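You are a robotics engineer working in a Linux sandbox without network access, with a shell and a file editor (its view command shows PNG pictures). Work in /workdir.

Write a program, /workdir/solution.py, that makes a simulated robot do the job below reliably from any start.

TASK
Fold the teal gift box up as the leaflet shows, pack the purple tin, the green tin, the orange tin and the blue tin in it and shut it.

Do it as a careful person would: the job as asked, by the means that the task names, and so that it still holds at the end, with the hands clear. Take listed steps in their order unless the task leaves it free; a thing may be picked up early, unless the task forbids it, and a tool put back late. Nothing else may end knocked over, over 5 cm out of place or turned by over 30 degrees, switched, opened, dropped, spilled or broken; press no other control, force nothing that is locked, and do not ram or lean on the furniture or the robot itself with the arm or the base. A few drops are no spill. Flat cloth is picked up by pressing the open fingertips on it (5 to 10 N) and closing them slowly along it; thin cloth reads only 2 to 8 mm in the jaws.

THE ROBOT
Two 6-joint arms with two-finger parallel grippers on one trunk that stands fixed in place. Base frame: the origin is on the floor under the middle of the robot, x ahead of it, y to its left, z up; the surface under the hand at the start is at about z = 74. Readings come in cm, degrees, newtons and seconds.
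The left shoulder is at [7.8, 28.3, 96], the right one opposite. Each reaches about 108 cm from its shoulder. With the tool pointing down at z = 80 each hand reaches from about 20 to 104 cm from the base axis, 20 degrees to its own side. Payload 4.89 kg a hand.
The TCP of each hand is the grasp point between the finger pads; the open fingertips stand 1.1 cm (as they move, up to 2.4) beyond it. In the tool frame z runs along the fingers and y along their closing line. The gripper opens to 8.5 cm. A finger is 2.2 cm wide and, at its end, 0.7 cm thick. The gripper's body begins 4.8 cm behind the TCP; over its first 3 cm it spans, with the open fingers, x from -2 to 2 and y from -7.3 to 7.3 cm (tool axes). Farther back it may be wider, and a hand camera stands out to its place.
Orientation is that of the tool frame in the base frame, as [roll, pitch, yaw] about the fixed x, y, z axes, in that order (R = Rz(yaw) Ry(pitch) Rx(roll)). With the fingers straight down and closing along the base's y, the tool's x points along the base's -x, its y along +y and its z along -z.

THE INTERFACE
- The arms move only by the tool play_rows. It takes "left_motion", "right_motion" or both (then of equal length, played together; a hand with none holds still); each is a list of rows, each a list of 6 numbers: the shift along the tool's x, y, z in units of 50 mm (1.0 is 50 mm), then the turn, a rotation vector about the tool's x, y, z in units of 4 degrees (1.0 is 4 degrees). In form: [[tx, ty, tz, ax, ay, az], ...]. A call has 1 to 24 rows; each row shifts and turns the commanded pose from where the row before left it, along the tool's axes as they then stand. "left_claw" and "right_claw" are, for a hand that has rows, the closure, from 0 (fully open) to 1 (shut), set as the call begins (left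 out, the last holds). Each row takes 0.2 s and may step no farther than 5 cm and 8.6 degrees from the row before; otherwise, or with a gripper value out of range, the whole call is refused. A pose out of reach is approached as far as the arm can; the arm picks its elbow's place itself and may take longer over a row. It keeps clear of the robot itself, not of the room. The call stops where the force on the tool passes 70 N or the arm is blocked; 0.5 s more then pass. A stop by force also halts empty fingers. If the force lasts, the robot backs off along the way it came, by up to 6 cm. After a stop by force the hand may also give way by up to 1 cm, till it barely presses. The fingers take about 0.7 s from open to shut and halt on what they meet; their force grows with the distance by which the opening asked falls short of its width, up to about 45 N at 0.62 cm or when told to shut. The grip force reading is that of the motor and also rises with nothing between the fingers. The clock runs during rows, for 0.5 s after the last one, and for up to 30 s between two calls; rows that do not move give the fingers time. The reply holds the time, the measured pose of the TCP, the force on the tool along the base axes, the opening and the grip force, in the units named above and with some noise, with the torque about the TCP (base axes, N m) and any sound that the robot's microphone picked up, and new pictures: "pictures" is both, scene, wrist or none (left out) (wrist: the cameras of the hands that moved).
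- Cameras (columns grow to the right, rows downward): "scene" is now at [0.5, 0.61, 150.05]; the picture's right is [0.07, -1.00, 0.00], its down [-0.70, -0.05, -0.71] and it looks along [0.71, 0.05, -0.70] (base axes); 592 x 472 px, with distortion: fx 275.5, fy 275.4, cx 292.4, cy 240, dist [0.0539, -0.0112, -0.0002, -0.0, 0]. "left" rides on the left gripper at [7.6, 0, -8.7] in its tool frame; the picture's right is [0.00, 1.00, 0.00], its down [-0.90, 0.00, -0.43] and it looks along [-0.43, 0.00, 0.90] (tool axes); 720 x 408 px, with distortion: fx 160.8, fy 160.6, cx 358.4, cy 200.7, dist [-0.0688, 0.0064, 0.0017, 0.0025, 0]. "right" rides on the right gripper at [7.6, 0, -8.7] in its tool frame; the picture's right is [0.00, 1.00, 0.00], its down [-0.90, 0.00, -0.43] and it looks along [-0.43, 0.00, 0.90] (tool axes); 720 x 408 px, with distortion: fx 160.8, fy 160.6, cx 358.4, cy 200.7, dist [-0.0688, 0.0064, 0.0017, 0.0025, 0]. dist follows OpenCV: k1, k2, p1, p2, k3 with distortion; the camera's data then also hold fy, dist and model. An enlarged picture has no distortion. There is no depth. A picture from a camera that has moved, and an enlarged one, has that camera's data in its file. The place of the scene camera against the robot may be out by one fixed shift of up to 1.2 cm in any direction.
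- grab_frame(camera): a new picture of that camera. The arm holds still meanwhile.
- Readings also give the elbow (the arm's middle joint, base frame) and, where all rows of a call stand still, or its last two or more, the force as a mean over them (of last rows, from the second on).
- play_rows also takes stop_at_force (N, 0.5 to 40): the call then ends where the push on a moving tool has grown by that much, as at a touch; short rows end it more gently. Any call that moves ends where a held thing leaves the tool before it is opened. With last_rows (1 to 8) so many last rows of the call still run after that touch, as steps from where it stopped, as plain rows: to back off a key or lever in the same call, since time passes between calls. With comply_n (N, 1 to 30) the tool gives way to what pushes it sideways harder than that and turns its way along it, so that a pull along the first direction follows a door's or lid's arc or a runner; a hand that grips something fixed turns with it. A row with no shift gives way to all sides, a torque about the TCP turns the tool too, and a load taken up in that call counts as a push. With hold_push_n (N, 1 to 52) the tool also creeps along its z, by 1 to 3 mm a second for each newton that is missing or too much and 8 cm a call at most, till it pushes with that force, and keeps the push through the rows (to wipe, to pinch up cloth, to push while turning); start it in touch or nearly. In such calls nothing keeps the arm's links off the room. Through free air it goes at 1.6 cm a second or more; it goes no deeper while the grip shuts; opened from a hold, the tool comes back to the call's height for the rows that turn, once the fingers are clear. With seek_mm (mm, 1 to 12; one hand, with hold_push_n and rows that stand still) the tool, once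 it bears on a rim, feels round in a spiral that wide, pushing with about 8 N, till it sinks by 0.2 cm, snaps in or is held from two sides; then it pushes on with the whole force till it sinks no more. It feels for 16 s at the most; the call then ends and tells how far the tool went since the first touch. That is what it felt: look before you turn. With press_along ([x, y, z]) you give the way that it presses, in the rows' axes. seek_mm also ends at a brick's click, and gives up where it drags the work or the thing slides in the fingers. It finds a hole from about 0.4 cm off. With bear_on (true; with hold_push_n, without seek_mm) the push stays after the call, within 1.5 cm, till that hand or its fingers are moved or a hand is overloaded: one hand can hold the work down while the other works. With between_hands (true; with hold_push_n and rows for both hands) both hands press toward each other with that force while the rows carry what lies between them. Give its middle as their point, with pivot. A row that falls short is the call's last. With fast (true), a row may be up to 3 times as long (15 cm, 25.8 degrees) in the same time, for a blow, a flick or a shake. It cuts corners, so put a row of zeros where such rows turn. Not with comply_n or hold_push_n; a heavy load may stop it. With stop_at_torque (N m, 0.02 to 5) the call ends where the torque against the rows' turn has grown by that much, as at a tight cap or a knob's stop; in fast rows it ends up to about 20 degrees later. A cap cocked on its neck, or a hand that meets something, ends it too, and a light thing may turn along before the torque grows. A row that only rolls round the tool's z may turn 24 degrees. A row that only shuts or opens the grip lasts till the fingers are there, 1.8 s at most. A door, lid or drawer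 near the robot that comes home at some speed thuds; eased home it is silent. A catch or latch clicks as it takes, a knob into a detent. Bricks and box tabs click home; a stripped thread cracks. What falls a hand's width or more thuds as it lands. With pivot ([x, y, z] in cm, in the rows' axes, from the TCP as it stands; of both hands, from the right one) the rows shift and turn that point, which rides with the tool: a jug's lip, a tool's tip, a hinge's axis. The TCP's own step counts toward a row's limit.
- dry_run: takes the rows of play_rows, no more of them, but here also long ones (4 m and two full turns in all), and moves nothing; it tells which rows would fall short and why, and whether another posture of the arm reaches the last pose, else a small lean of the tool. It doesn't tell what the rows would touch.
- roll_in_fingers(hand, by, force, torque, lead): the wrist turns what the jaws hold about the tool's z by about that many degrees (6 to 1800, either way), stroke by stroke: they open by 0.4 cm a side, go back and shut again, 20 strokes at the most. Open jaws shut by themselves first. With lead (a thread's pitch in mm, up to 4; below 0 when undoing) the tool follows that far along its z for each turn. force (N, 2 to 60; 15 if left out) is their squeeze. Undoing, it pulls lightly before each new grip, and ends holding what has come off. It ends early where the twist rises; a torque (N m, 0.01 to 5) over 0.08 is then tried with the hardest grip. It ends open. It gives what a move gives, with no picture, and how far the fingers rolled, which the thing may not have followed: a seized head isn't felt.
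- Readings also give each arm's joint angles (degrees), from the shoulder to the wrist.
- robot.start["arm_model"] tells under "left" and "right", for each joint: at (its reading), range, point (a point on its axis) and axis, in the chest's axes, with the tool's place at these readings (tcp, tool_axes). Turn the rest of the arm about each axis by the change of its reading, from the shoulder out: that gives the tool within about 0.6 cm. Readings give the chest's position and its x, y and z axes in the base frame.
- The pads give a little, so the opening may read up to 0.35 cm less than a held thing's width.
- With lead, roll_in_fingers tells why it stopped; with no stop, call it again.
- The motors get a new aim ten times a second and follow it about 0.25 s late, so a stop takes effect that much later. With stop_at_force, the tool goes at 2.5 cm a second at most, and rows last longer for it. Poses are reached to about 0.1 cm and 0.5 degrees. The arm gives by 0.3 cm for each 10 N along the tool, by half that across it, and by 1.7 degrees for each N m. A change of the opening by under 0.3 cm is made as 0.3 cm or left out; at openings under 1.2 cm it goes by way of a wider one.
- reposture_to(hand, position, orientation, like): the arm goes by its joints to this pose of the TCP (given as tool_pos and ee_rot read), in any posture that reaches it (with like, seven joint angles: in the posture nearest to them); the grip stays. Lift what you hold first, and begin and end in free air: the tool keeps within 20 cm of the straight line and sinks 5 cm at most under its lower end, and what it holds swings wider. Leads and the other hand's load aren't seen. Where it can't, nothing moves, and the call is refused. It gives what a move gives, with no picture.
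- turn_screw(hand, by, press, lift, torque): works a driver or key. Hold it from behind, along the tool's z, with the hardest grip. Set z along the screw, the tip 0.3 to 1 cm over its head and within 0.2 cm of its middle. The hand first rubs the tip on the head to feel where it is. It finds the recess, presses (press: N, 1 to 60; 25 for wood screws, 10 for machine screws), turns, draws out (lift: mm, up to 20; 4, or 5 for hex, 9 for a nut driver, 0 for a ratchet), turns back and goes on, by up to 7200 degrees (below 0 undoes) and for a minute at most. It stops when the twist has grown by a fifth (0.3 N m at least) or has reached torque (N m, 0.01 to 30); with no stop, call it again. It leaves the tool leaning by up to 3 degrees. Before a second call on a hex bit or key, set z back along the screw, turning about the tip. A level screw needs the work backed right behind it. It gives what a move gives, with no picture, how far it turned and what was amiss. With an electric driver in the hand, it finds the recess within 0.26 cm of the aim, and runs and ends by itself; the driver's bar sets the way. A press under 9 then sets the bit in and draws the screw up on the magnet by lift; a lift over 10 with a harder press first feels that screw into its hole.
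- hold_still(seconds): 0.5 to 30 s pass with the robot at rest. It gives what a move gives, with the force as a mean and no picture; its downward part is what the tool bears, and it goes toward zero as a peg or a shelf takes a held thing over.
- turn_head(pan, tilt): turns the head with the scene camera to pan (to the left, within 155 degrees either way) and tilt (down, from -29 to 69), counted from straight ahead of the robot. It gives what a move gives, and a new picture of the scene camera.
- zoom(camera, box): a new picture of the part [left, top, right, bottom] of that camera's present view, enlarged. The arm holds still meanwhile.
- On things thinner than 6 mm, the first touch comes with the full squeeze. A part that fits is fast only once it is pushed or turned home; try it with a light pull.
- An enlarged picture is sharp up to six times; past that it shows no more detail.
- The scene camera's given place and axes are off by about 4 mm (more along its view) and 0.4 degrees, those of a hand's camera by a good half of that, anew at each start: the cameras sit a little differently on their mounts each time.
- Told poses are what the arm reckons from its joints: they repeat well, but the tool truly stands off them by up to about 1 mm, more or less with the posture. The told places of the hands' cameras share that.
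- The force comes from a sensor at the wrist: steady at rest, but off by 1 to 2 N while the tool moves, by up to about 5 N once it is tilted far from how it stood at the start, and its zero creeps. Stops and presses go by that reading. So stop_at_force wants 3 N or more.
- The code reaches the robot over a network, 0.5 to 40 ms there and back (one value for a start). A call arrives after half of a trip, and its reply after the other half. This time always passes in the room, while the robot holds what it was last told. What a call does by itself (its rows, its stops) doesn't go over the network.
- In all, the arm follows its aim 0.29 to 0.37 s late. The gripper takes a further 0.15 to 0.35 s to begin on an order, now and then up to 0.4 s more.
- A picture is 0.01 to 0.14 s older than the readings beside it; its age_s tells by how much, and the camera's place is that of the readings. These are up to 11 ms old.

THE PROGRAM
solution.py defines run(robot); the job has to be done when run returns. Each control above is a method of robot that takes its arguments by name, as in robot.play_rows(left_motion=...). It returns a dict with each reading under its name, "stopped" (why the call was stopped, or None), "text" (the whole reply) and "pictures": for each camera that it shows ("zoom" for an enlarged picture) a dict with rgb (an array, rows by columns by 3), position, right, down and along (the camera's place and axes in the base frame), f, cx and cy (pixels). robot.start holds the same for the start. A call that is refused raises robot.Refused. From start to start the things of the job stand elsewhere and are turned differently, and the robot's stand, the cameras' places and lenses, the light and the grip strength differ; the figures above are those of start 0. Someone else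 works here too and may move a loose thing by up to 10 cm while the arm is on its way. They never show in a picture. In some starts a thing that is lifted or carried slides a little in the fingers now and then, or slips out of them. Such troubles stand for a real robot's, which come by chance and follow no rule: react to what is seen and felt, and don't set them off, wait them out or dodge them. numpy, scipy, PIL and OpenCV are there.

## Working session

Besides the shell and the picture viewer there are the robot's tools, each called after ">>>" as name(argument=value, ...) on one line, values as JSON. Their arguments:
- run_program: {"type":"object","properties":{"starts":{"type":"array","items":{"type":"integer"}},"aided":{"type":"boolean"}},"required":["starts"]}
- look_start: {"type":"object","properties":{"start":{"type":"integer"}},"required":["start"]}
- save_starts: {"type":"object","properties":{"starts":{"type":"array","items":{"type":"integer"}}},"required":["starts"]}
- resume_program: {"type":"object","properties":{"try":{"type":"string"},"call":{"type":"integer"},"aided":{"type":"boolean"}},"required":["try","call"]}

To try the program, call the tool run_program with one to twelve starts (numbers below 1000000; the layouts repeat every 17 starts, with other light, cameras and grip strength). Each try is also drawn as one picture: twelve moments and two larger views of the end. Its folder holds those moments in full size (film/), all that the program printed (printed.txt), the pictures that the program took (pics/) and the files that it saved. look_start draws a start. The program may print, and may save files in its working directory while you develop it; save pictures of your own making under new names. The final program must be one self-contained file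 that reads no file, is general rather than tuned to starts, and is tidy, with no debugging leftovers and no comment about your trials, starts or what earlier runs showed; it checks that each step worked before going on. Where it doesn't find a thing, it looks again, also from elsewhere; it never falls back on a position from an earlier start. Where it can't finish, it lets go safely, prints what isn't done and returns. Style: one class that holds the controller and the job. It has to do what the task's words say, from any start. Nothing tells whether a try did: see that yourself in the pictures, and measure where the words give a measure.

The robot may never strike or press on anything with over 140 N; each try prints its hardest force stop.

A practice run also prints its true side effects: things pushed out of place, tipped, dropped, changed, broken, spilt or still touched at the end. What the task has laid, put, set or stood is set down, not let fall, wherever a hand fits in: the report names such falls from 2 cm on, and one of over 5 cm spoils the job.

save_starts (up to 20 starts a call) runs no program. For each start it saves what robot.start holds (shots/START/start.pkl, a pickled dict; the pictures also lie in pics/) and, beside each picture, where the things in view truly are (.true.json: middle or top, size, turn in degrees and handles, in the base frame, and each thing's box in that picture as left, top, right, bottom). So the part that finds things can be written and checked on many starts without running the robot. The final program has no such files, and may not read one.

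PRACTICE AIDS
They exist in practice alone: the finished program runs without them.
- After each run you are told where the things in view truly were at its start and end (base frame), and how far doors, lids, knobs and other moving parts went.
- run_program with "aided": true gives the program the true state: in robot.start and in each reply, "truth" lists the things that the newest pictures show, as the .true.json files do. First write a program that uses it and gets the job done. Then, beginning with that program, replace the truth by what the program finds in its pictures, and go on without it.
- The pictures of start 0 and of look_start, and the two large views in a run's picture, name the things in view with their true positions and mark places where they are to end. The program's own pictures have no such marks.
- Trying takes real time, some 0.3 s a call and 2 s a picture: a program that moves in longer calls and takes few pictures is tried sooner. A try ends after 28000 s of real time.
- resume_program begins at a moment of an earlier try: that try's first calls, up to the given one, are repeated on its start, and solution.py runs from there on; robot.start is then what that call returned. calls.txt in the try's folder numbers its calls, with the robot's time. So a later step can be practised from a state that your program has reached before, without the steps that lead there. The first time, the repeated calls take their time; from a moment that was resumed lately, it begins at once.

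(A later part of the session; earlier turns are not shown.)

View /workdir/pics/all_scene.png

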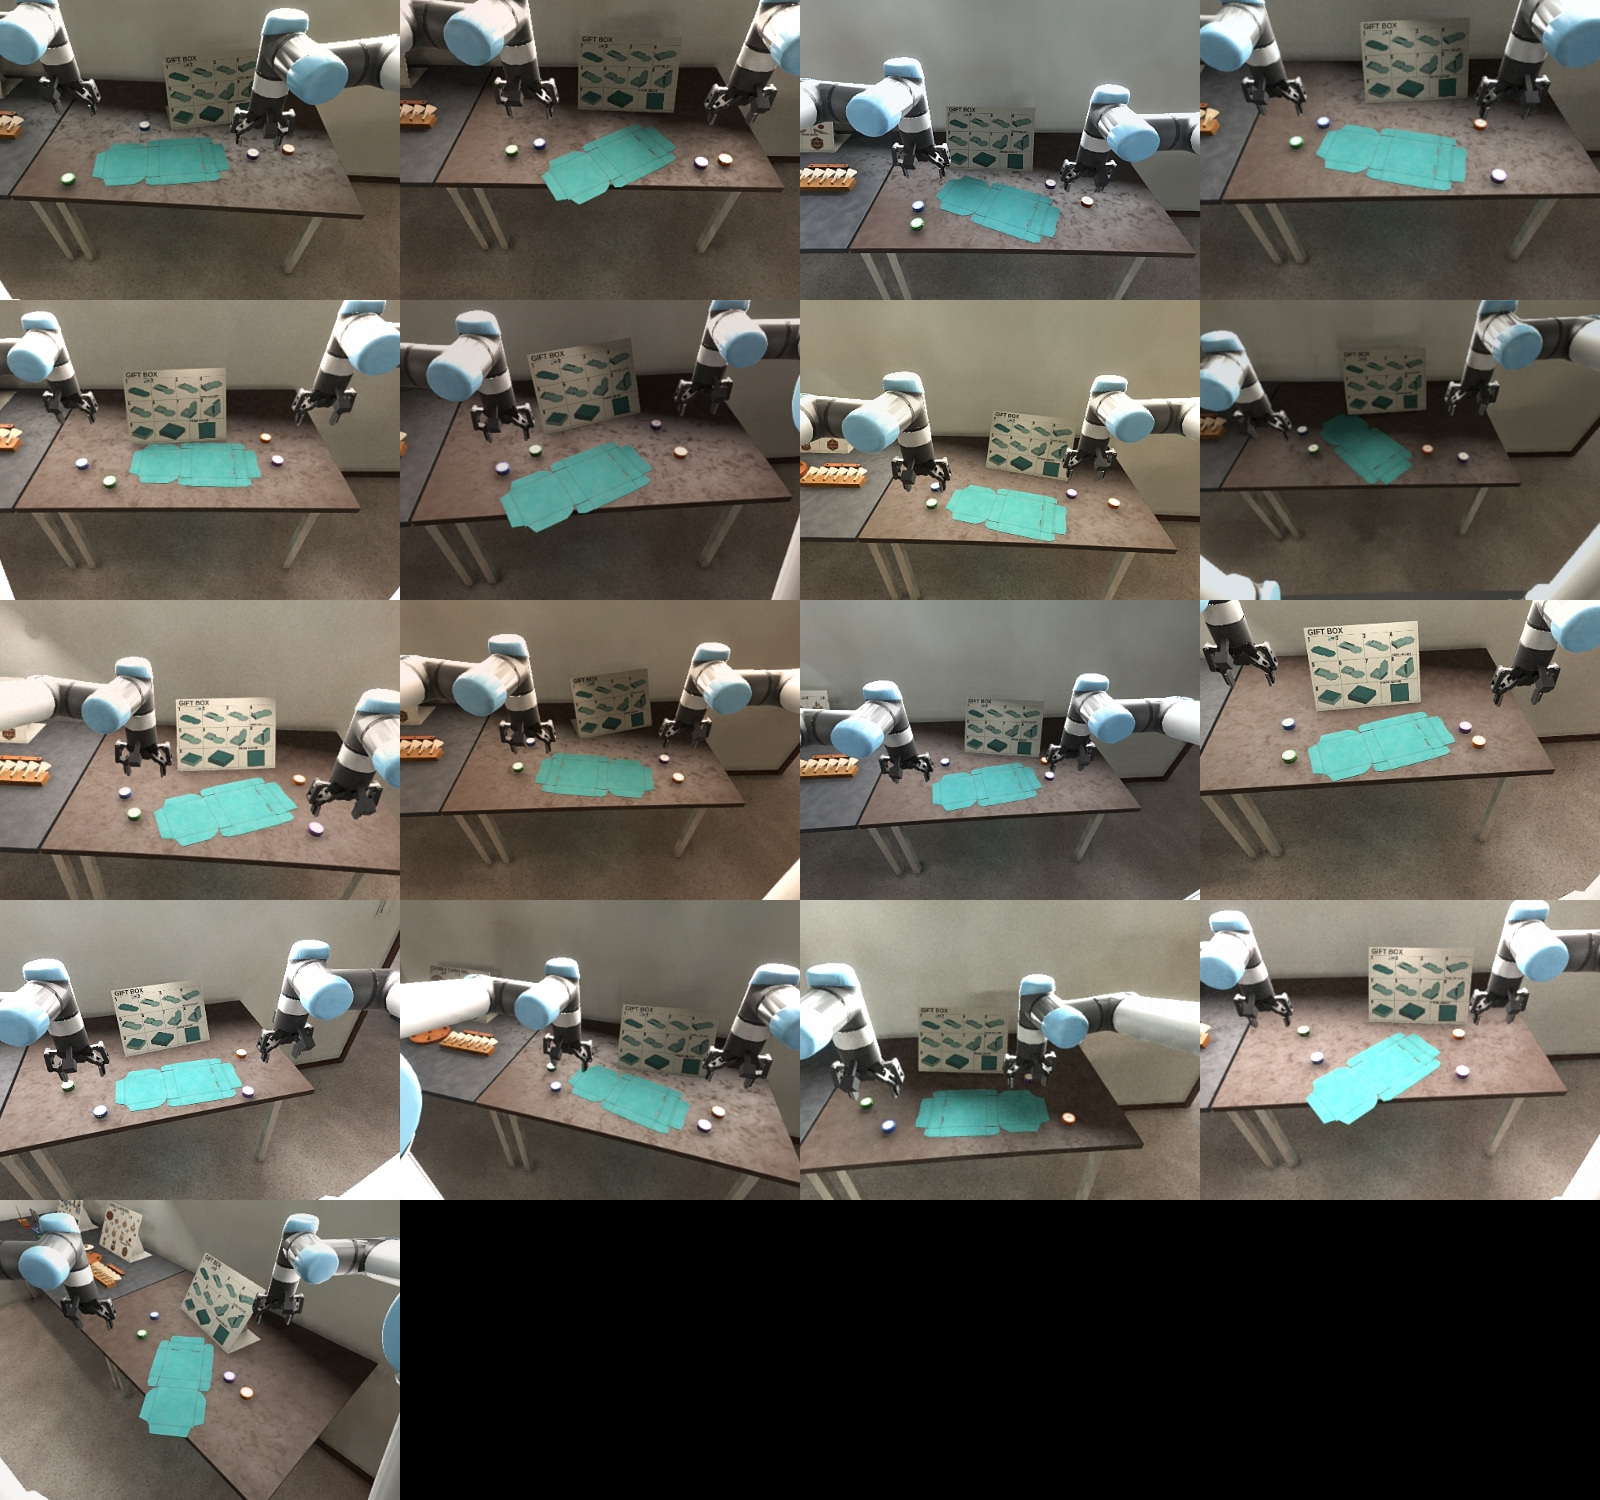

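```bash
cd /workdir && cat > solution.py <<'EOF'
import numpy as np, pickle
from PIL import Image
def run(robot):
    # leaflet in start 11
    x0,y0,x1,y1=100+102,80+20,100+222,80+112
    r = robot.zoom(camera='scene', box=[x0,y0,x1,y1])
    xm=(x0+x1)//2; ym=(y0+y1)//2
    for b in ([x0,y0,xm+3,ym+12],[xm-3,y0,x1,ym+12],[x0,ym-12,xm+3,y1],[xm-3,ym-12,x1,y1]):
        robot.zoom(camera='scene', box=b)
EOF
```

```text
(no output)
```

>>> run_program(starts=[11], aided=true)

```text
start 11: the program ran to its end; ended at 0 s after 5 calls; force stops 0; side effects: none; picture: runs/003_start11/film.png
truly, at the start (base frame, cm): teal gift box middle [78.5, -9.0, 74.1], turned 14.0 degrees; purple tin middle [81.8, -32.9, 75.1], turned 172.0 degrees; teal gift box inside top [78.4, -8.8, 74.3], turned 14.0 degrees; green tin middle [71.9, 29.7, 75.1], turned 26.0 degrees; orange tin middle [73.7, -35.7, 75.1], turned 120.0 degrees; blue tin middle [88.8, 32.5, 75.1], turned 161.0 degrees; teal gift box left front ear middle [71.2, -22.2, 74.1], turned to -0.0 degrees (shut 90.0, open 0.0); teal gift box lid flap middle [70.7, 21.0, 74.1], turned to 0.0 degrees (shut 90.0, open 0.0); teal gift box lid middle [73.2, 11.5, 74.1], turned to 0.0 degrees (shut 90.0, open 0.0); teal gift box inner wall middle [82.4, -24.3, 74.1], turned to 0.0 degrees (shut 90.0, open 0.0); teal gift box left side middle [68.5, -11.6, 74.1], turned to 0.0 degrees (shut 90.0, open 0.0); teal gift box wall top middle [81.8, -21.9, 74.1], turned to 0.0 degrees (shut 90.0, open 0.0); teal gift box left lid wing middle [64.1, 9.4, 74.1], turned to 0.0 degrees (shut 90.0, open 0.0); teal gift box front wall middle [81.2, -19.5, 74.1], turned to -0.0 degrees (shut 90.0, open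 0.0); teal gift box right lid wing middle [82.2, 14.1, 74.1], turned to 0.0 degrees (shut 90.0, open 0.0); teal gift box back wall middle [75.8, 1.5, 74.1], turned to -0.0 degrees (shut 90.0, open 0.0)
truly, at the end (base frame, cm): teal gift box middle [78.5, -9.0, 74.1], turned 14.0 degrees; purple tin middle [81.8, -32.9, 75.1], turned 172.0 degrees; teal gift box inside top [78.4, -8.8, 74.3], turned 14.0 degrees; green tin middle [71.9, 29.7, 75.1], turned 26.0 degrees; orange tin middle [73.7, -35.7, 75.1], turned 120.0 degrees; blue tin middle [88.8, 32.5, 75.1], turned 161.0 degrees; teal gift box left front ear middle [71.2, -22.2, 74.1], turned to -0.0 degrees (shut 90.0, open 0.0); teal gift box lid flap middle [70.7, 21.0, 74.1], turned to 0.0 degrees (shut 90.0, open 0.0); teal gift box lid middle [73.2, 11.5, 74.1], turned to 0.0 degrees (shut 90.0, open 0.0); teal gift box inner wall middle [82.4, -24.3, 74.1], turned to 0.0 degrees (shut 90.0, open 0.0); teal gift box left side middle [68.5, -11.6, 74.1], turned to 0.0 degrees (shut 90.0, open 0.0); teal gift box wall top middle [81.8, -21.9, 74.1], turned to 0.0 degrees (shut 90.0, open 0.0); teal gift box left lid wing middle [64.1, 9.4, 74.1], turned to 0.0 degrees (shut 90.0, open 0.0); teal gift box front wall middle [81.2, -19.5, 74.1], turned to -0.0 degrees (shut 90.0, open 0.0); teal gift box right lid wing middle [82.2, 14.1, 74.1], turned to 0.0 degrees (shut 90.0, open 0.0); teal gift box back wall middle [75.8, 1.5, 74.1], turned to -0.0 degrees (shut 90.0, open 0.0)
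truly, parts that move: teal gift box left front ear turns from 90 (shut) to 0 (open) degrees: -0 at the start, -0 to -0 on the way, -0 at the end; teal gift box lid flap turns from 90 (shut) to 0 (open) degrees: 0 at the start, 0 to 0 on the way, 0 at the end; teal gift box lid turns from 90 (shut) to 0 (open) degrees: 0 at the start, 0 to 0 on the way, 0 at the end; teal gift box inner wall turns from 90 (shut) to 0 (open) degrees: 0 at the start, 0 to 0 on the way, 0 at the end; teal gift box left side turns from 90 (shut) to 0 (open) degrees: 0 at the start, 0 to 0 on the way, 0 at the end; teal gift box wall top turns from 90 (shut) to 0 (open) degrees: 0 at the start, 0 to 0 on the way, 0 at the end; teal gift box left lid wing turns from 90 (shut) to 0 (open) degrees: 0 at the start, 0 to 0 on the way, 0 at the end; teal gift box front wall turns from 90 (shut) to 0 (open) degrees: -0 at the start, -0 to -0 on the way, -0 at the end
```

```bash
cd /workdir && python3 - <<'EOF'
from PIL import Image
ims=[Image.open(f'runs/003_start11/pics/00{i}_zoom.png') for i in (2,3,4,5)]
print([i.size for i in ims])
W=Image.new('RGB',(1776,1416))
for i,im in enumerate(ims): W.paste(im.resize((888,708),Image.LANCZOS),((i%2)*888,(i//2)*708))
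W.save('pics/leaflet.png')
EOF
```

```text
[(592, 476), (592, 476), (592, 476), (592, 476)]
```

View /workdir/pics/leaflet.png

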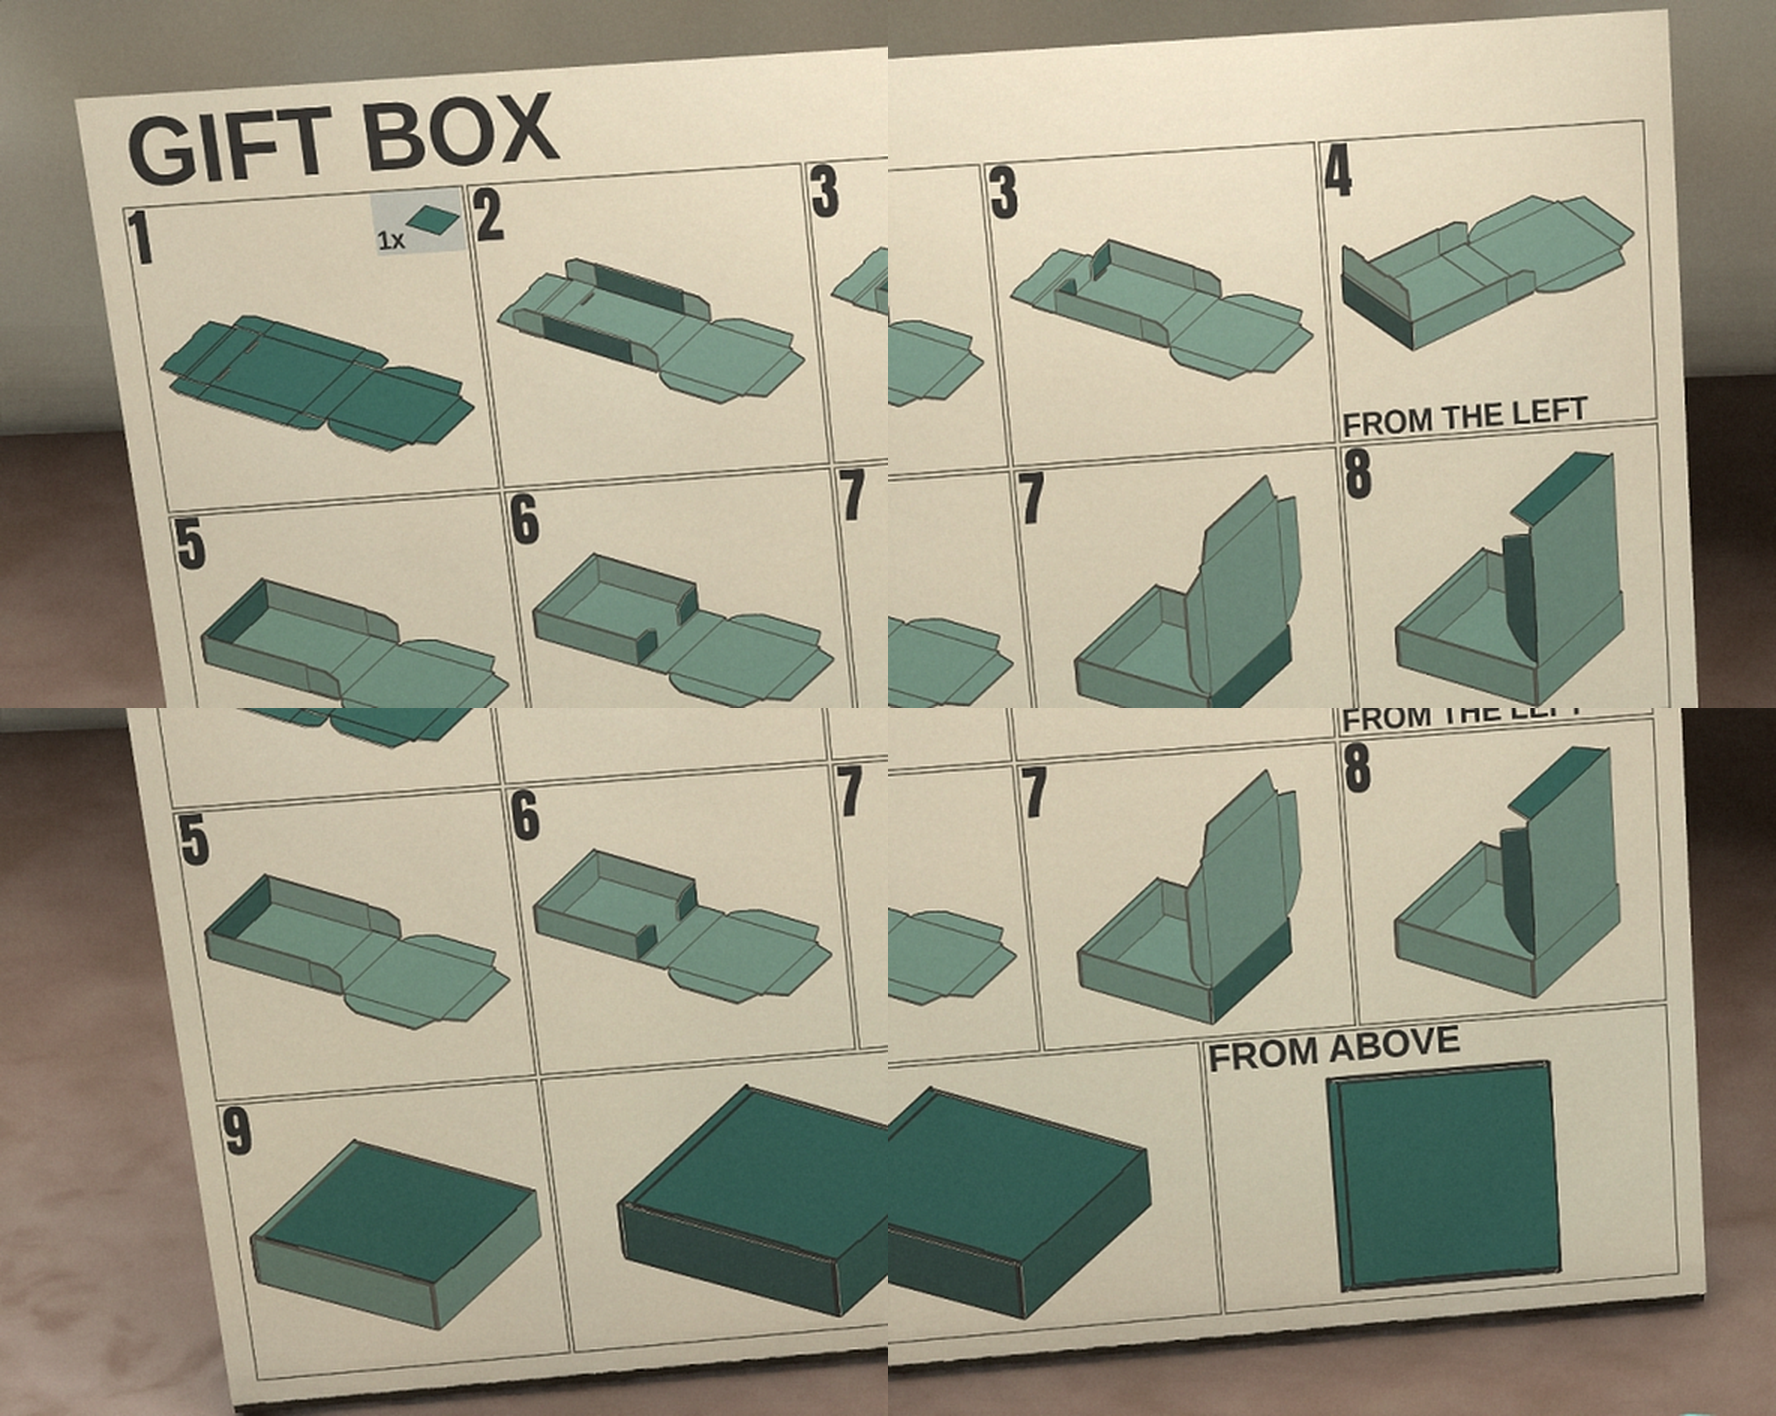

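```bash
mkdir -p /workdir/dev && cd /workdir/dev && cat > base.py <<'EOF'
import numpy as np, pickle, cv2, time
from scipy.spatial.transform import Rotation as Rot
np.set_printoptions(precision=2, suppress=True, linewidth=200)
UP=np.array([0,0,1.])
def unit(v):
    v=np.asarray(v,float); return v/np.linalg.norm(v)
def rot(axis,deg): return Rot.from_rotvec(unit(axis)*np.radians(deg)).as_matrix()
def frame(z,y=None,x=None):
    z=unit(z)
    if y is not None:
        y=np.asarray(y,float); y=unit(y-z*(y@z)); x=np.cross(y,z)
    else:
        x=np.asarray(x,float); x=unit(x-z*(x@z)); y=np.cross(z,x)
    return np.column_stack([x,y,z])
DOWN=frame([0,0,-1],[0,1,0])
class Base:
    def __init__(s,robot):
        s.robot=robot; s.r=robot.start; s.truth={}; s.cmd={}
        s.take(robot.start)
        for h in('left','right'): s.cmd[h]=s.pose(h)
    def take(s,r):
        if 'left_tool_pos' in r and 'right_tool_pos' in r: s.r=r
        else: s.r={**s.r,**r}
        for t in r.get('truth',[]) or []: s.truth[t['name'].replace('teal gift box ','')]=t
        return r
    def pose(s,h):
        return np.array(s.r[h+'_tool_pos'],float), Rot.from_euler('xyz',s.r[h+'_ee_rot'],degrees=True).as_matrix()
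    def force(s,h): return np.array(s.r[h+'_ft_force'],float)
    def rows(s,a,b,n):
        (p0,R0),(p1,R1)=a,b
        w=Rot.from_matrix(R0.T@R1).as_rotvec()/n
        out=[];R=R0
        for i in range(n):
            out.append([*map(float,R.T@(p1-p0)/n/5),*map(float,np.degrees(w)/4)])
            R=R@Rot.from_rotvec(w).as_matrix()
        return out
    def path(s,paths,step=3.0,turn=8.0,claw={},hold=0,measured=False,**kw):
        """paths: hand -> list of (p,R)"""
        cur={h:(s.pose(h) if measured else s.cmd[h]) for h in paths}
        rows={h:[] for h in paths}
        N=max(len(v) for v in paths.values())
        for i in range(N):
            nxt={h:(np.array(v[min(i,len(v)-1)][0],float),v[min(i,len(v)-1)][1]) for h,v in paths.items()}
            n=1
            for h in paths:
                d=np.linalg.norm(nxt[h][0]-cur[h][0]); a=np.degrees(Rot.from_matrix(cur[h][1].T@nxt[h][1]).magnitude())
                n=max(n,int(np.ceil(d/step-1e-6)),int(np.ceil(a/turn-1e-6)))
            for h in paths: rows[h]+=s.rows(cur[h],nxt[h],n)
            cur=nxt
        for h in paths: rows[h]+=[[0.]*6]*hold
        T=len(rows[h]); pics=kw.pop('pictures',None)
        for i in range(0,T,24):
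            a={h+'_motion':rows[h][i:i+24] for h in paths}
            a.update({h+'_claw':float(c) for h,c in claw.items()})
            if pics and i+24>=T: a['pictures']=pics
            r=s.take(s.robot.play_rows(**a,**kw))
            if r['stopped']:
                print('  stopped:',r['stopped'])
                for h in paths: s.cmd[h]=s.pose(h)
                return r
        for h in paths: s.cmd[h]=cur[h]
        return r
    def go(s,h,p,R=None,claw=None,**kw):
        return s.path({h:[(p,s.cmd[h][1] if R is None else R)]},claw={} if claw is None else {h:claw},**kw)
    def by(s,h,d,**kw): return s.go(h,s.cmd[h][0]+np.array(d,float),**kw)
    def say(s,tag,*hs):
        for h in hs or('left','right'):
            print(f"{tag} t={s.r['clock']:.0f} {h[0]} p={s.pose(h)[0]} cmd={s.cmd[h][0]} F={s.force(h)} w={s.r[h+'_width']} g={s.r[h+'_finger_force']}")
    def angles(s):
        return ' '.join(f"{k}={t['now']:.0f}" for k,t in s.truth.items() if 'now' in t and abs(t['now'])>0.5)
    def boxframe(s):
        t=s.truth['teal gift box']; s.C=np.array([*t['centre'][:2],74.]); s.B=rot(UP,t['yaw'])
    def W(s,x,y,z): return s.C+s.B@np.array([x,y,z],float)
    def D(s,x,y,z): return s.B@np.array([x,y,z],float)
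    def aim(s,cam,p,half=40,aspect=0.8):
        """zoom about a world point"""
        if cam=='scene': c=s.scene if hasattr(s,'scene') else s.robot.start['pictures']['scene']; o=np.array(c['position']); M=np.array([c['right'],c['down'],c['along']])
        else:
            c=s.robot.start['pictures'][cam]; q,R=s.pose(cam); o=q+R@[7.6,0,-8.7]; M=np.array([[0,1,0],[-.9026,0,-.4305],[-.4305,0,.9026]])@R.T; aspect=0.567
        v=M@(np.array(p)-o); u=c['cx']+c['f']*v[0]/v[2]; w=c['cy']+c['f']*v[1]/v[2]
        return s.take(s.robot.zoom(camera=cam,box=[int(u-half),int(w-half*aspect),int(u+half),int(w+half*aspect)]))
EOF
cat > mk.sh <<'EOF'
#!/bin/bash
cd /workdir/dev; cat "$@" > /workdir/solution.py; python3 -m py_compile /workdir/solution.py
EOF
chmod +x mk.sh
cat > e1.py <<'EOF'
def run(robot):
    b=Base(robot); b.boxframe()
    print(list(robot.start['pictures']['left']))
    # camera straight down over the blank
    R=b.B@frame([0,0,-1],[0,1,0]); R=R@rot([0,1,0],25.5)
    print(R@[-.43,0,.9])
    b.go('right',[60,-45,105])
    for y in (7,-6,20):
        o=b.W(0,y,24 if y==7 else 16)
        r=b.go('left',o-R@[7.6,0,-8.7],R,pictures='wrist',hold=2); b.say('look','left'); print(r['text'])
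        b.take(robot.zoom(camera='left',box=[360-190,0,360+190,330] if y==7 else [360-180,40,360+180,330]))
        if y!=7:
            for bx in ([240,40,360,200],[360,40,480,200],[240,180,360,330],[360,180,480,330]): robot.zoom(camera='left',box=bx)
    # look at the left gripper from the right hand
    b.go('left',[70,8,90],DOWN)
    Rr=frame([0,1,0],x=[0,0,1])@rot([0,1,0],25.5)
    o=np.array([70,-22,92.]); b.go('right',o-Rr@[7.6,0,-8.7],Rr); b.say('side')
    b.aim('right',[70,8,98],120)
    b.go('left',[70,8,90],rot(UP,90)@DOWN); b.aim('right',[70,8,98],120); b.aim('right',[70,8,92],60)
    b.go('left',[70,8,90],claw=0.5,hold=4); b.say('half','left'); b.aim('right',[70,8,92],60)
    b.go('left',[70,8,90],claw=1,hold=4); b.say('shut','left'); b.aim('right',[70,8,92],60)
    b.go('left',[70,8,90],DOWN); b.aim('right',[70,8,92],60)
EOF
./mk.sh base.py e1.py
```

```text
(no output)
```

>>> run_program(starts=[4], aided=true)

```text
start 4: the program ran to its end; ended at 27 s after 27 calls; force stops 0; side effects: none; picture: runs/004_start4/film.png
truly, at the start (base frame, cm): teal gift box middle [77.3, -8.7, 74.1], turned -1.0 degrees; purple tin middle [77.5, -34.3, 75.1], turned -49.0 degrees; teal gift box inside top [77.3, -8.5, 74.3], turned -1.0 degrees; green tin middle [66.2, 30.1, 75.1], turned 141.0 degrees; orange tin middle [91.8, -32.4, 75.1], turned -51.0 degrees; blue tin middle [75.7, 42.9, 75.1], turned -109.0 degrees; teal gift box lid flap middle [78.0, 22.3, 74.1], turned to 0.0 degrees (shut 90.0, open 0.0); teal gift box left lid wing middle [68.4, 12.9, 74.1], turned to 0.0 degrees (shut 90.0, open 0.0); teal gift box left front ear middle [66.8, -19.5, 74.1], turned to -0.0 degrees (shut 90.0, open 0.0); teal gift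 box lid middle [77.8, 12.4, 74.1], turned to 0.0 degrees (shut 90.0, open 0.0); teal gift box inner wall middle [77.0, -24.5, 74.1], turned to 0.0 degrees (shut 90.0, open 0.0); teal gift box wall top middle [77.0, -22.0, 74.1], turned to 0.0 degrees (shut 90.0, open 0.0); teal gift box front wall middle [77.1, -19.5, 74.1], turned to -0.0 degrees (shut 90.0, open 0.0); teal gift box right lid wing middle [87.1, 12.5, 74.1], turned to 0.0 degrees (shut 90.0, open 0.0); teal gift box left side middle [67.0, -8.5, 74.1], turned to 0.0 degrees (shut 90.0, open 0.0); teal gift box left back ear middle [67.2, 2.3, 74.1], turned to 0.0 degrees (shut 90.0, open 0.0)
truly, at the end (base frame, cm): teal gift box middle [77.3, -8.7, 74.1], turned -1.0 degrees; purple tin middle [77.5, -34.3, 75.1], turned -49.0 degrees; teal gift box inside top [77.3, -8.5, 74.3], turned -1.0 degrees; green tin middle [66.2, 30.1, 75.1], turned 141.0 degrees; orange tin middle [91.8, -32.4, 75.1], turned -51.0 degrees; blue tin middle [75.7, 42.9, 75.1], turned -109.0 degrees; teal gift box left side middle [67.0, -8.5, 74.1], turned to 0.0 degrees (shut 90.0, open 0.0); teal gift box left front ear middle [66.8, -19.5, 74.1], turned to -0.0 degrees (shut 90.0, open 0.0); teal gift box front wall middle [77.1, -19.5, 74.1], turned to -0.0 degrees (shut 90.0, open 0.0); teal gift box wall top middle [77.0, -22.0, 74.1], turned to 0.0 degrees (shut 90.0, open 0.0); teal gift box left back ear middle [67.2, 2.3, 74.1], turned to 0.0 degrees (shut 90.0, open 0.0); teal gift box back wall middle [77.5, 2.1, 74.1], turned to -0.0 degrees (shut 90.0, open 0.0); teal gift box inner wall middle [77.0, -24.5, 74.1], turned to 0.0 degrees (shut 90.0, open 0.0); teal gift box right side middle [87.6, -8.9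, 74.1], turned to 0.0 degrees (shut 90.0, open 0.0); teal gift box right front ear middle [87.4, -20.0, 74.1], turned to -0.0 degrees (shut 90.0, open 0.0); teal gift box lid flap middle [78.0, 22.3, 74.1], turned to 0.0 degrees (shut 90.0, open 0.0)
truly, parts that move: teal gift box lid flap turns from 90 (shut) to 0 (open) degrees: 0 at the start, 0 to 0 on the way, 0 at the end; teal gift box left lid wing turns from 90 (shut) to 0 (open) degrees: 0 at the start, 0 to 0 on the way, 0 at the end; teal gift box left front ear turns from 90 (shut) to 0 (open) degrees: -0 at the start, -0 to -0 on the way, -0 at the end; teal gift box lid turns from 90 (shut) to 0 (open) degrees: 0 at the start, 0 to 0 on the way, 0 at the end; teal gift box inner wall turns from 90 (shut) to 0 (open) degrees: 0 at the start, 0 to 0 on the way, 0 at the end; teal gift box wall top turns from 90 (shut) to 0 (open) degrees: 0 at the start, 0 to 0 on the way, 0 at the end; teal gift box front wall turns from 90 (shut) to 0 (open) degrees: -0 at the start, -0 to -0 on the way, -0 at the end; teal gift box right lid wing turns from 90 (shut) to 0 (open) degrees: 0 at the start, 0 to 0 on the way, 0 at the end
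0], [0.0, 1.0, 0.0], [0.0, 0.0, 1.0]]
head pan, tilt: [0.0, 43.9]
look t=6 l p=[78.68  3.21 87.96] cmd=[ 80.31 -14.75  78.88] F=[-1.5 -0.3  0.1] w=8.51 g=0.0
clock: 6.5
left_tool_pos: [78.68, 3.21, 87.96]
left_ee_rot: [-179.8, -20.9, 179.3]
left_ft_force: [-1.5, -0.3, 0.1]
left_torque: [-0.02, -0.23, -0.02]
left_width: 8.51
left_finger_force: 0.0
left_joint angles: [16.9, 76.7, 0.0, 1.1, 57.8, 84.1, 15.3]
left_elbow: [45.41, 29.28, 105.81]
left hand out of reach, approached as far as the arm can: row 1 (row 1: joint 3 at its end (1 is at the shoulder); short by 0.9 cm and 0.0 degrees)
right_tool_pos: [59.95, -45.01, 104.99]
right_ee_rot: [-180.0, 0.0, -179.9]
right_ft_force: [0.1, 0.1, 0.0]
right_torque: [-0.02, 0.02, -0.01]
right_width: 8.51
right_finger_force: 0.1
right_joint angles: [-17.5, 5.7, 0.0, 97.7, 103.4, 90.0, -17.6]
right_elbow: [10.21, -42.6, 138.29]
left joints allow a turn about the tool's z of: [190.0, -160.0]
chest position: [0.02, -0.03, 95.99]
chest axes: [[1.0, 0.0, -0.0001], [0.0, 1.0, 0.0001], [0.0001, -0.0001, 1.0]]
head pan, tilt: [0.0, 43.9]
look t=10 l p=[78.98 29.14 87.91] cmd=[80.76 11.24 78.88] F=[-0.5 -0.6 -0.4] w=8.51 g=0.1
clock: 10.3
left_tool_pos: [78.98, 29.14, 87.91]
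left_ee_rot: [-179.8, -20.9, 179.3]
left_ft_force: [-0.5, -0.6, -0.4]
left_mean force: [-0.44, -0.06, -0.27]
left_torque: [0.05, -0.07, -0.04]
left_width: 8.51
left_finger_force: 0.1
left_joint angles: [-0.4, 52.6, 0.0, 48.7, 80.4, 90.1, -1.0]
left_elbow: [39.79, 41.51, 121.81]
right_tool_pos: [59.94, -44.99, 105.01]
right_ee_rot: [-180.0, 0.0, -179.9]
right_ft_force: [0.0, 0.1, -0.4]
right_mean force: [0.17, -0.01, -0.26]
right_torque: [-0.02, 0.01, -0.01]
right_width: 8.51
right_finger_force: 0.0
right_joint angles: [-17.5, 5.7, 0.0, 97.7, 103.4, 90.0, -17.6]
right_elbow: [10.21, -42.6, 138.29]
left joints allow a turn about the tool's z of: [170.0, -170.0]
chest position: [0.01, -0.02, 95.99]
chest axes: [[1.0, 0.0, 0.0], [0.0, 1.0, 0.0], [0.0, 0.0, 1.0]]
head pan, tilt: [0.0, 43.9]
  stopped: stopped in row 17 (right hand): the arm was blocked (hand on something outside); the commanded pose is now the measured one
side t=17 l p=[67.31 25.92 98.19] cmd=[70.  8. 90.] F=[-0.4  0.3  0. ] w=8.51 g=0.1
side t=17 r p=[ 69.95 -11.01  89.12] cmd=[ 69.95 -11.01  89.12] F=[-1.8 -2.   2.5] w=8.51 g=0.1
half t=22 l p=[67.33 25.92 98.19] cmd=[70.  8. 90.] F=[ 0.  -0.3  0.1] w=4.29 g=0.0
shut t=24 l p=[67.3  25.95 98.16] cmd=[70.  8. 90.] F=[0.2 0.  0. ] w=0.0 g=24.5
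```

```bash
cd /workdir && cat runs/004_start4/calls.txt | tr '\n' ';'; ls runs/004_start4/pics | grep png | tr '\n' ' '; cat > dev/m.py <<'EOF'
#!/usr/bin/env python3
"""montage: m.py out cols scale files..."""
import sys
from PIL import Image, ImageDraw
out,cols,sc=sys.argv[1],int(sys.argv[2]),float(sys.argv[3]); fs=sys.argv[4:]
ims=[Image.open(f).convert('RGB') for f in fs]
ims=[i.resize((int(i.width*sc),int(i.height*sc)),Image.LANCZOS) for i in ims]
w=max(i.width for i in ims);h=max(i.height for i in ims)
W=Image.new('RGB',(w*cols,h*((len(ims)+cols-1)//cols)))
for k,(i,f) in enumerate(zip(ims,fs)):
    W.paste(i,((k%cols)*w,(k//cols)*h)); ImageDraw.Draw(W).text(((k%cols)*w+3,(k//cols)*h+3),f.split('/')[-1],fill=(255,255,0))
W.save(out)
EOF
chmod +x dev/m.py; dev/m.py pics/m.png 3 0.7 runs/004_start4/pics/*zoom.png
```

```text
1 1.5 s play_rows;2 5.6 s play_rows;3 5.6 s zoom;4 6.5 s play_rows;5 6.5 s zoom;6 6.5 s zoom;7 6.5 s zoom;8 6.5 s zoom;9 6.5 s zoom;10 10.3 s play_rows;11 10.4 s zoom;12 10.4 s zoom;13 10.4 s zoom;14 10.4 s zoom;15 10.4 s zoom;16 12.3 s play_rows;17 16.6 s play_rows;18 16.6 s zoom;19 19.8 s play_rows;20 19.8 s zoom;21 19.8 s zoom;22 22.1 s play_rows;23 22.1 s zoom;24 24.4 s play_rows;25 24.4 s zoom;26 27.5 s play_rows;27 27.5 s zoom;000_left.png 000_right.png 000_scene.png 002_left.png 004_zoom.png 005_left.png 006_zoom.png 007_zoom.png 008_zoom.png 009_zoom.png 010_zoom.png 011_left.png 012_zoom.png 013_zoom.png 014_zoom.png 015_zoom.png 016_zoom.png 020_zoom.png 023_zoom.png 024_zoom.png 026_zoom.png 028_zoom.png 031_zoom.png 
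```

View /workdir/pics/m.png

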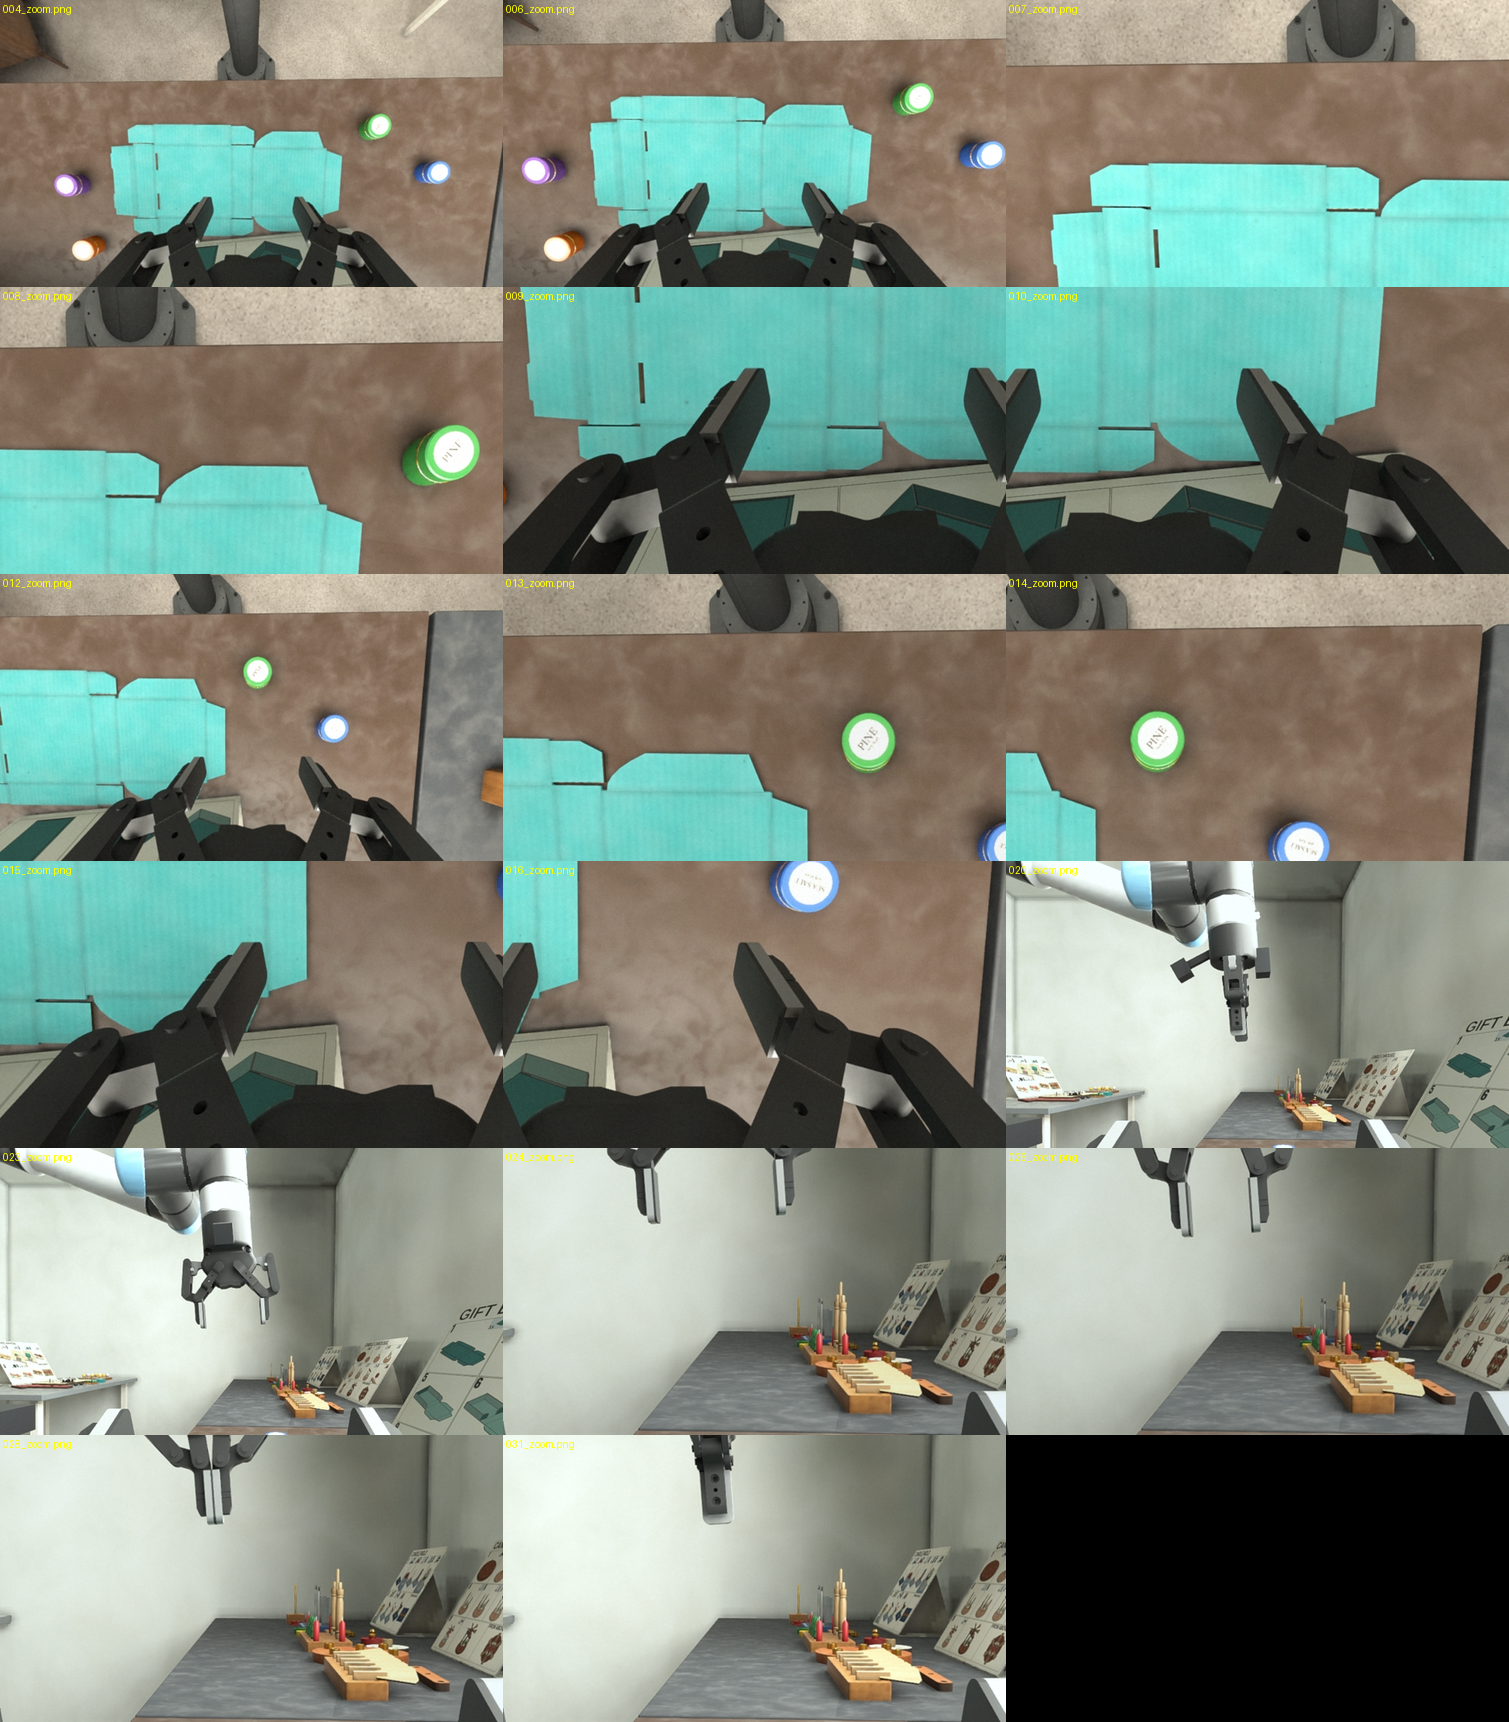

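```bash
cd /workdir/dev && cat > kin.py <<'EOF'
class Kin:
    def __init__(s,model,chest):
        k=[0,1,3,4,5,6]
        s.at=np.array(model['at'])[k]; s.lim=np.array(model['range'])[k]
        s.pt=np.array(model['point'])[k]+chest; s.ax=np.array(model['axis'])[k]; s.ax/=np.linalg.norm(s.ax,axis=1)[:,None]
        s.tcp=np.array(model['tcp'])+chest; s.R0=Rot.from_matrix(np.array(model['tool_axes']).T).as_matrix()
    def fk(s,q):
        R=np.eye(3);t=np.zeros(3);P=[];A=[]
        for i in range(6):
            p=R@s.pt[i]+t;a=R@s.ax[i];P.append(p);A.append(a)
            M=cv2.Rodrigues(a*np.radians(q[i]-s.at[i]))[0]
            R=M@R;t=M@(t-p)+p
        return R@s.tcp+t,R@s.R0,np.array(P),np.array(A)
    def ik(s,p,R,q,it=40):
        q=np.array(q,float)
        for _ in range(it):
            p1,R1,P,A=s.fk(q)
            e=np.r_[p-p1,20*cv2.Rodrigues(R@R1.T)[0].ravel()]
            n=np.linalg.norm(e)
            if n<0.02: break
            if n>15: e*=15/n
            J=np.vstack([np.cross(A,p1-P).T,20*A.T])
            q=q+np.degrees(J.T@np.linalg.solve(J@J.T+2*np.eye(6),e))
            q[2]=np.clip(q[2],*s.lim[2])
        return q,n
EOF
cat base.py kin.py > /tmp/lib.py; cd /tmp; python3 - <<'EOF'
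from lib import *
st=pickle.load(open('/workdir/shots/4/start.pkl','rb'))
K={h:Kin(st['arm_model'][h],np.array(st['chest position'])) for h in('left','right')}
for h in K:
    print(h,K[h].pt,K[h].tcp)
print(K['left'].fk([16.9,76.7,1.1,57.8,84.1,15.3])[:2])
print(K['left'].fk([-0.4,52.6,48.7,80.4,90.1,-1.0])[2])
for name,R in (('down',DOWN),('point fwd 30',rot([0,1,0],-30)@DOWN),('point back 30',rot([0,1,0],30)@DOWN),('point right 30',rot([1,0,0],-30)@DOWN)):
    print(name,R[:,2])
    for y in (40,20,10,0,-10,-20,-30):
        q=K['left'].at
        for x in range(40,110):
            q,n=K['left'].ik(np.array([x,y,75.]),R,q)
            if n>0.1 or q[2]<12: break
        print('  y',y,'xmax',x,q)
EOF
cd /workdir; python3 - <<'EOF'
import json,numpy as np,cv2
yaw=np.radians(-1.0); C=np.array([77.3,-8.7,74.27])
B=np.array([[np.cos(yaw),-np.sin(yaw),0],[np.sin(yaw),np.cos(yaw),0],[0,0,1]])
c=json.load(open('runs/004_start4/pics/006_zoom.json')); print(c)
EOF
```

```text
left [[  6.01  41.98  95.99]
 [  7.63  28.28  95.99]
 [ 21.83  43.14 135.43]
 [ 59.09  47.55 124.08]
 [ 60.58  34.94 124.08]
 [ 70.51  36.11 114.08]] [70.51 36.1  99.88]
right [[  6.01 -42.02  95.99]
 [  7.54 -28.31  95.99]
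 [ 12.68 -42.06 137.97]
 [ 50.81 -46.31 129.9 ]
 [ 52.21 -33.69 129.9 ]
 [ 62.15 -34.79 119.89]] [ 62.14 -34.79 105.69]
(array([78.74,  3.27, 88.01]), array([[-0.93,  0.01, -0.36],
       [ 0.01,  1.  ,  0.  ],
       [ 0.36, -0.  , -0.93]]))
[[  6.01  41.98  95.99]
 [  6.11  28.18  95.99]
 [ 39.78  41.51 121.81]
 [ 78.22  41.79 114.12]
 [ 78.31  29.09 114.13]
 [ 84.08  29.14 101.22]]
down [ 0.  0. -1.]
  y 40 xmax 99 [-7.1  88.17  2.   87.86 89.93 -7.1 ]
  y 20 xmax 96 [ 5.4  86.92  2.   88.7  90.    5.4 ]
  y 10 xmax 93 [11.86 87.09  2.   88.59 89.99 11.86]
  y 0 xmax 89 [18.52 88.14  2.   87.88 89.94 18.52]
  y -10 xmax 83 [25.71 87.79  2.   88.12 89.95 25.71]
  y -20 xmax 75 [33.62 87.29  2.   88.46 89.98 33.61]
  y -30 xmax 64 [42.8  83.88  8.06 91.96 90.   42.8 ]
point fwd 30 [ 0.5   0.   -0.87]
  y 40 xmax 40 [-32.4   53.6  164.   247.07  74.47 -28.79]
  y 20 xmax 107 [  5.43  94.22   2.   123.11  92.62   4.69]
  y 10 xmax 104 [ 11.96  94.31   2.   122.53  95.83  10.36]
  y 0 xmax 99 [ 18.97  89.51   8.09 126.25  99.35  16.57]
  y -10 xmax 93 [ 26.31  88.54   9.83 125.77 102.8   23.17]
  y -20 xmax 85 [ 34.36  87.44  11.71 124.65 106.39  30.63]
  y -30 xmax 75 [ 43.27  90.11   5.5  118.44 110.03  39.18]
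point back 30 [-0.5   0.   -0.87]
  y 40 xmax 85 [-7.22 83.46  6.41 60.09 93.6  -6.26]
  y 20 xmax 82 [ 5.52 80.75 12.   62.9  87.24  4.78]
  y 10 xmax 79 [12.12 81.23 11.11 62.93 83.97 10.53]
  y 0 xmax 75 [18.93 84.84  3.79 60.03 80.66 16.54]
  y -10 xmax 69 [26.25 83.6   6.65 62.9  77.22 23.13]
  y -20 xmax 61 [34.29 82.42  9.54 66.47 73.64 30.57]
  y -30 xmax 51 [43.18 86.57  2.   65.37 69.97 39.13]
point right 30 [ 0.   -0.5  -0.87]
  y 40 xmax 98 [-14.61  87.25   3.68  82.7   61.06 -16.73]
  y 20 xmax 98 [-2.2  86.23  7.61 92.6  60.02 -2.52]
  y 10 xmax 97 [ 4.02 91.01  2.   92.64 60.03  4.96]
  y 0 xmax 94 [10.45 90.99  2.   97.02 60.52 12.23]
  y -10 xmax 90 [ 17.09  91.97   2.   100.74  61.43  19.83]
  y -20 xmax 84 [ 24.27  91.57   2.   105.45  62.88  27.63]
  y -30 xmax 76 [ 32.18  89.46   5.49 112.07  64.97  36.01]
{'position': [74.76, 3.33, 98.79], 'right': [0.0088, 0.9999, -0.0031], 'down': [0.9967, -0.0085, 0.0808], 'along': [0.0808, -0.0038, -0.9967], 'f': 192.7, 'cx': 362.0, 'cy': 232.7, 'age_s': 0.038}
```

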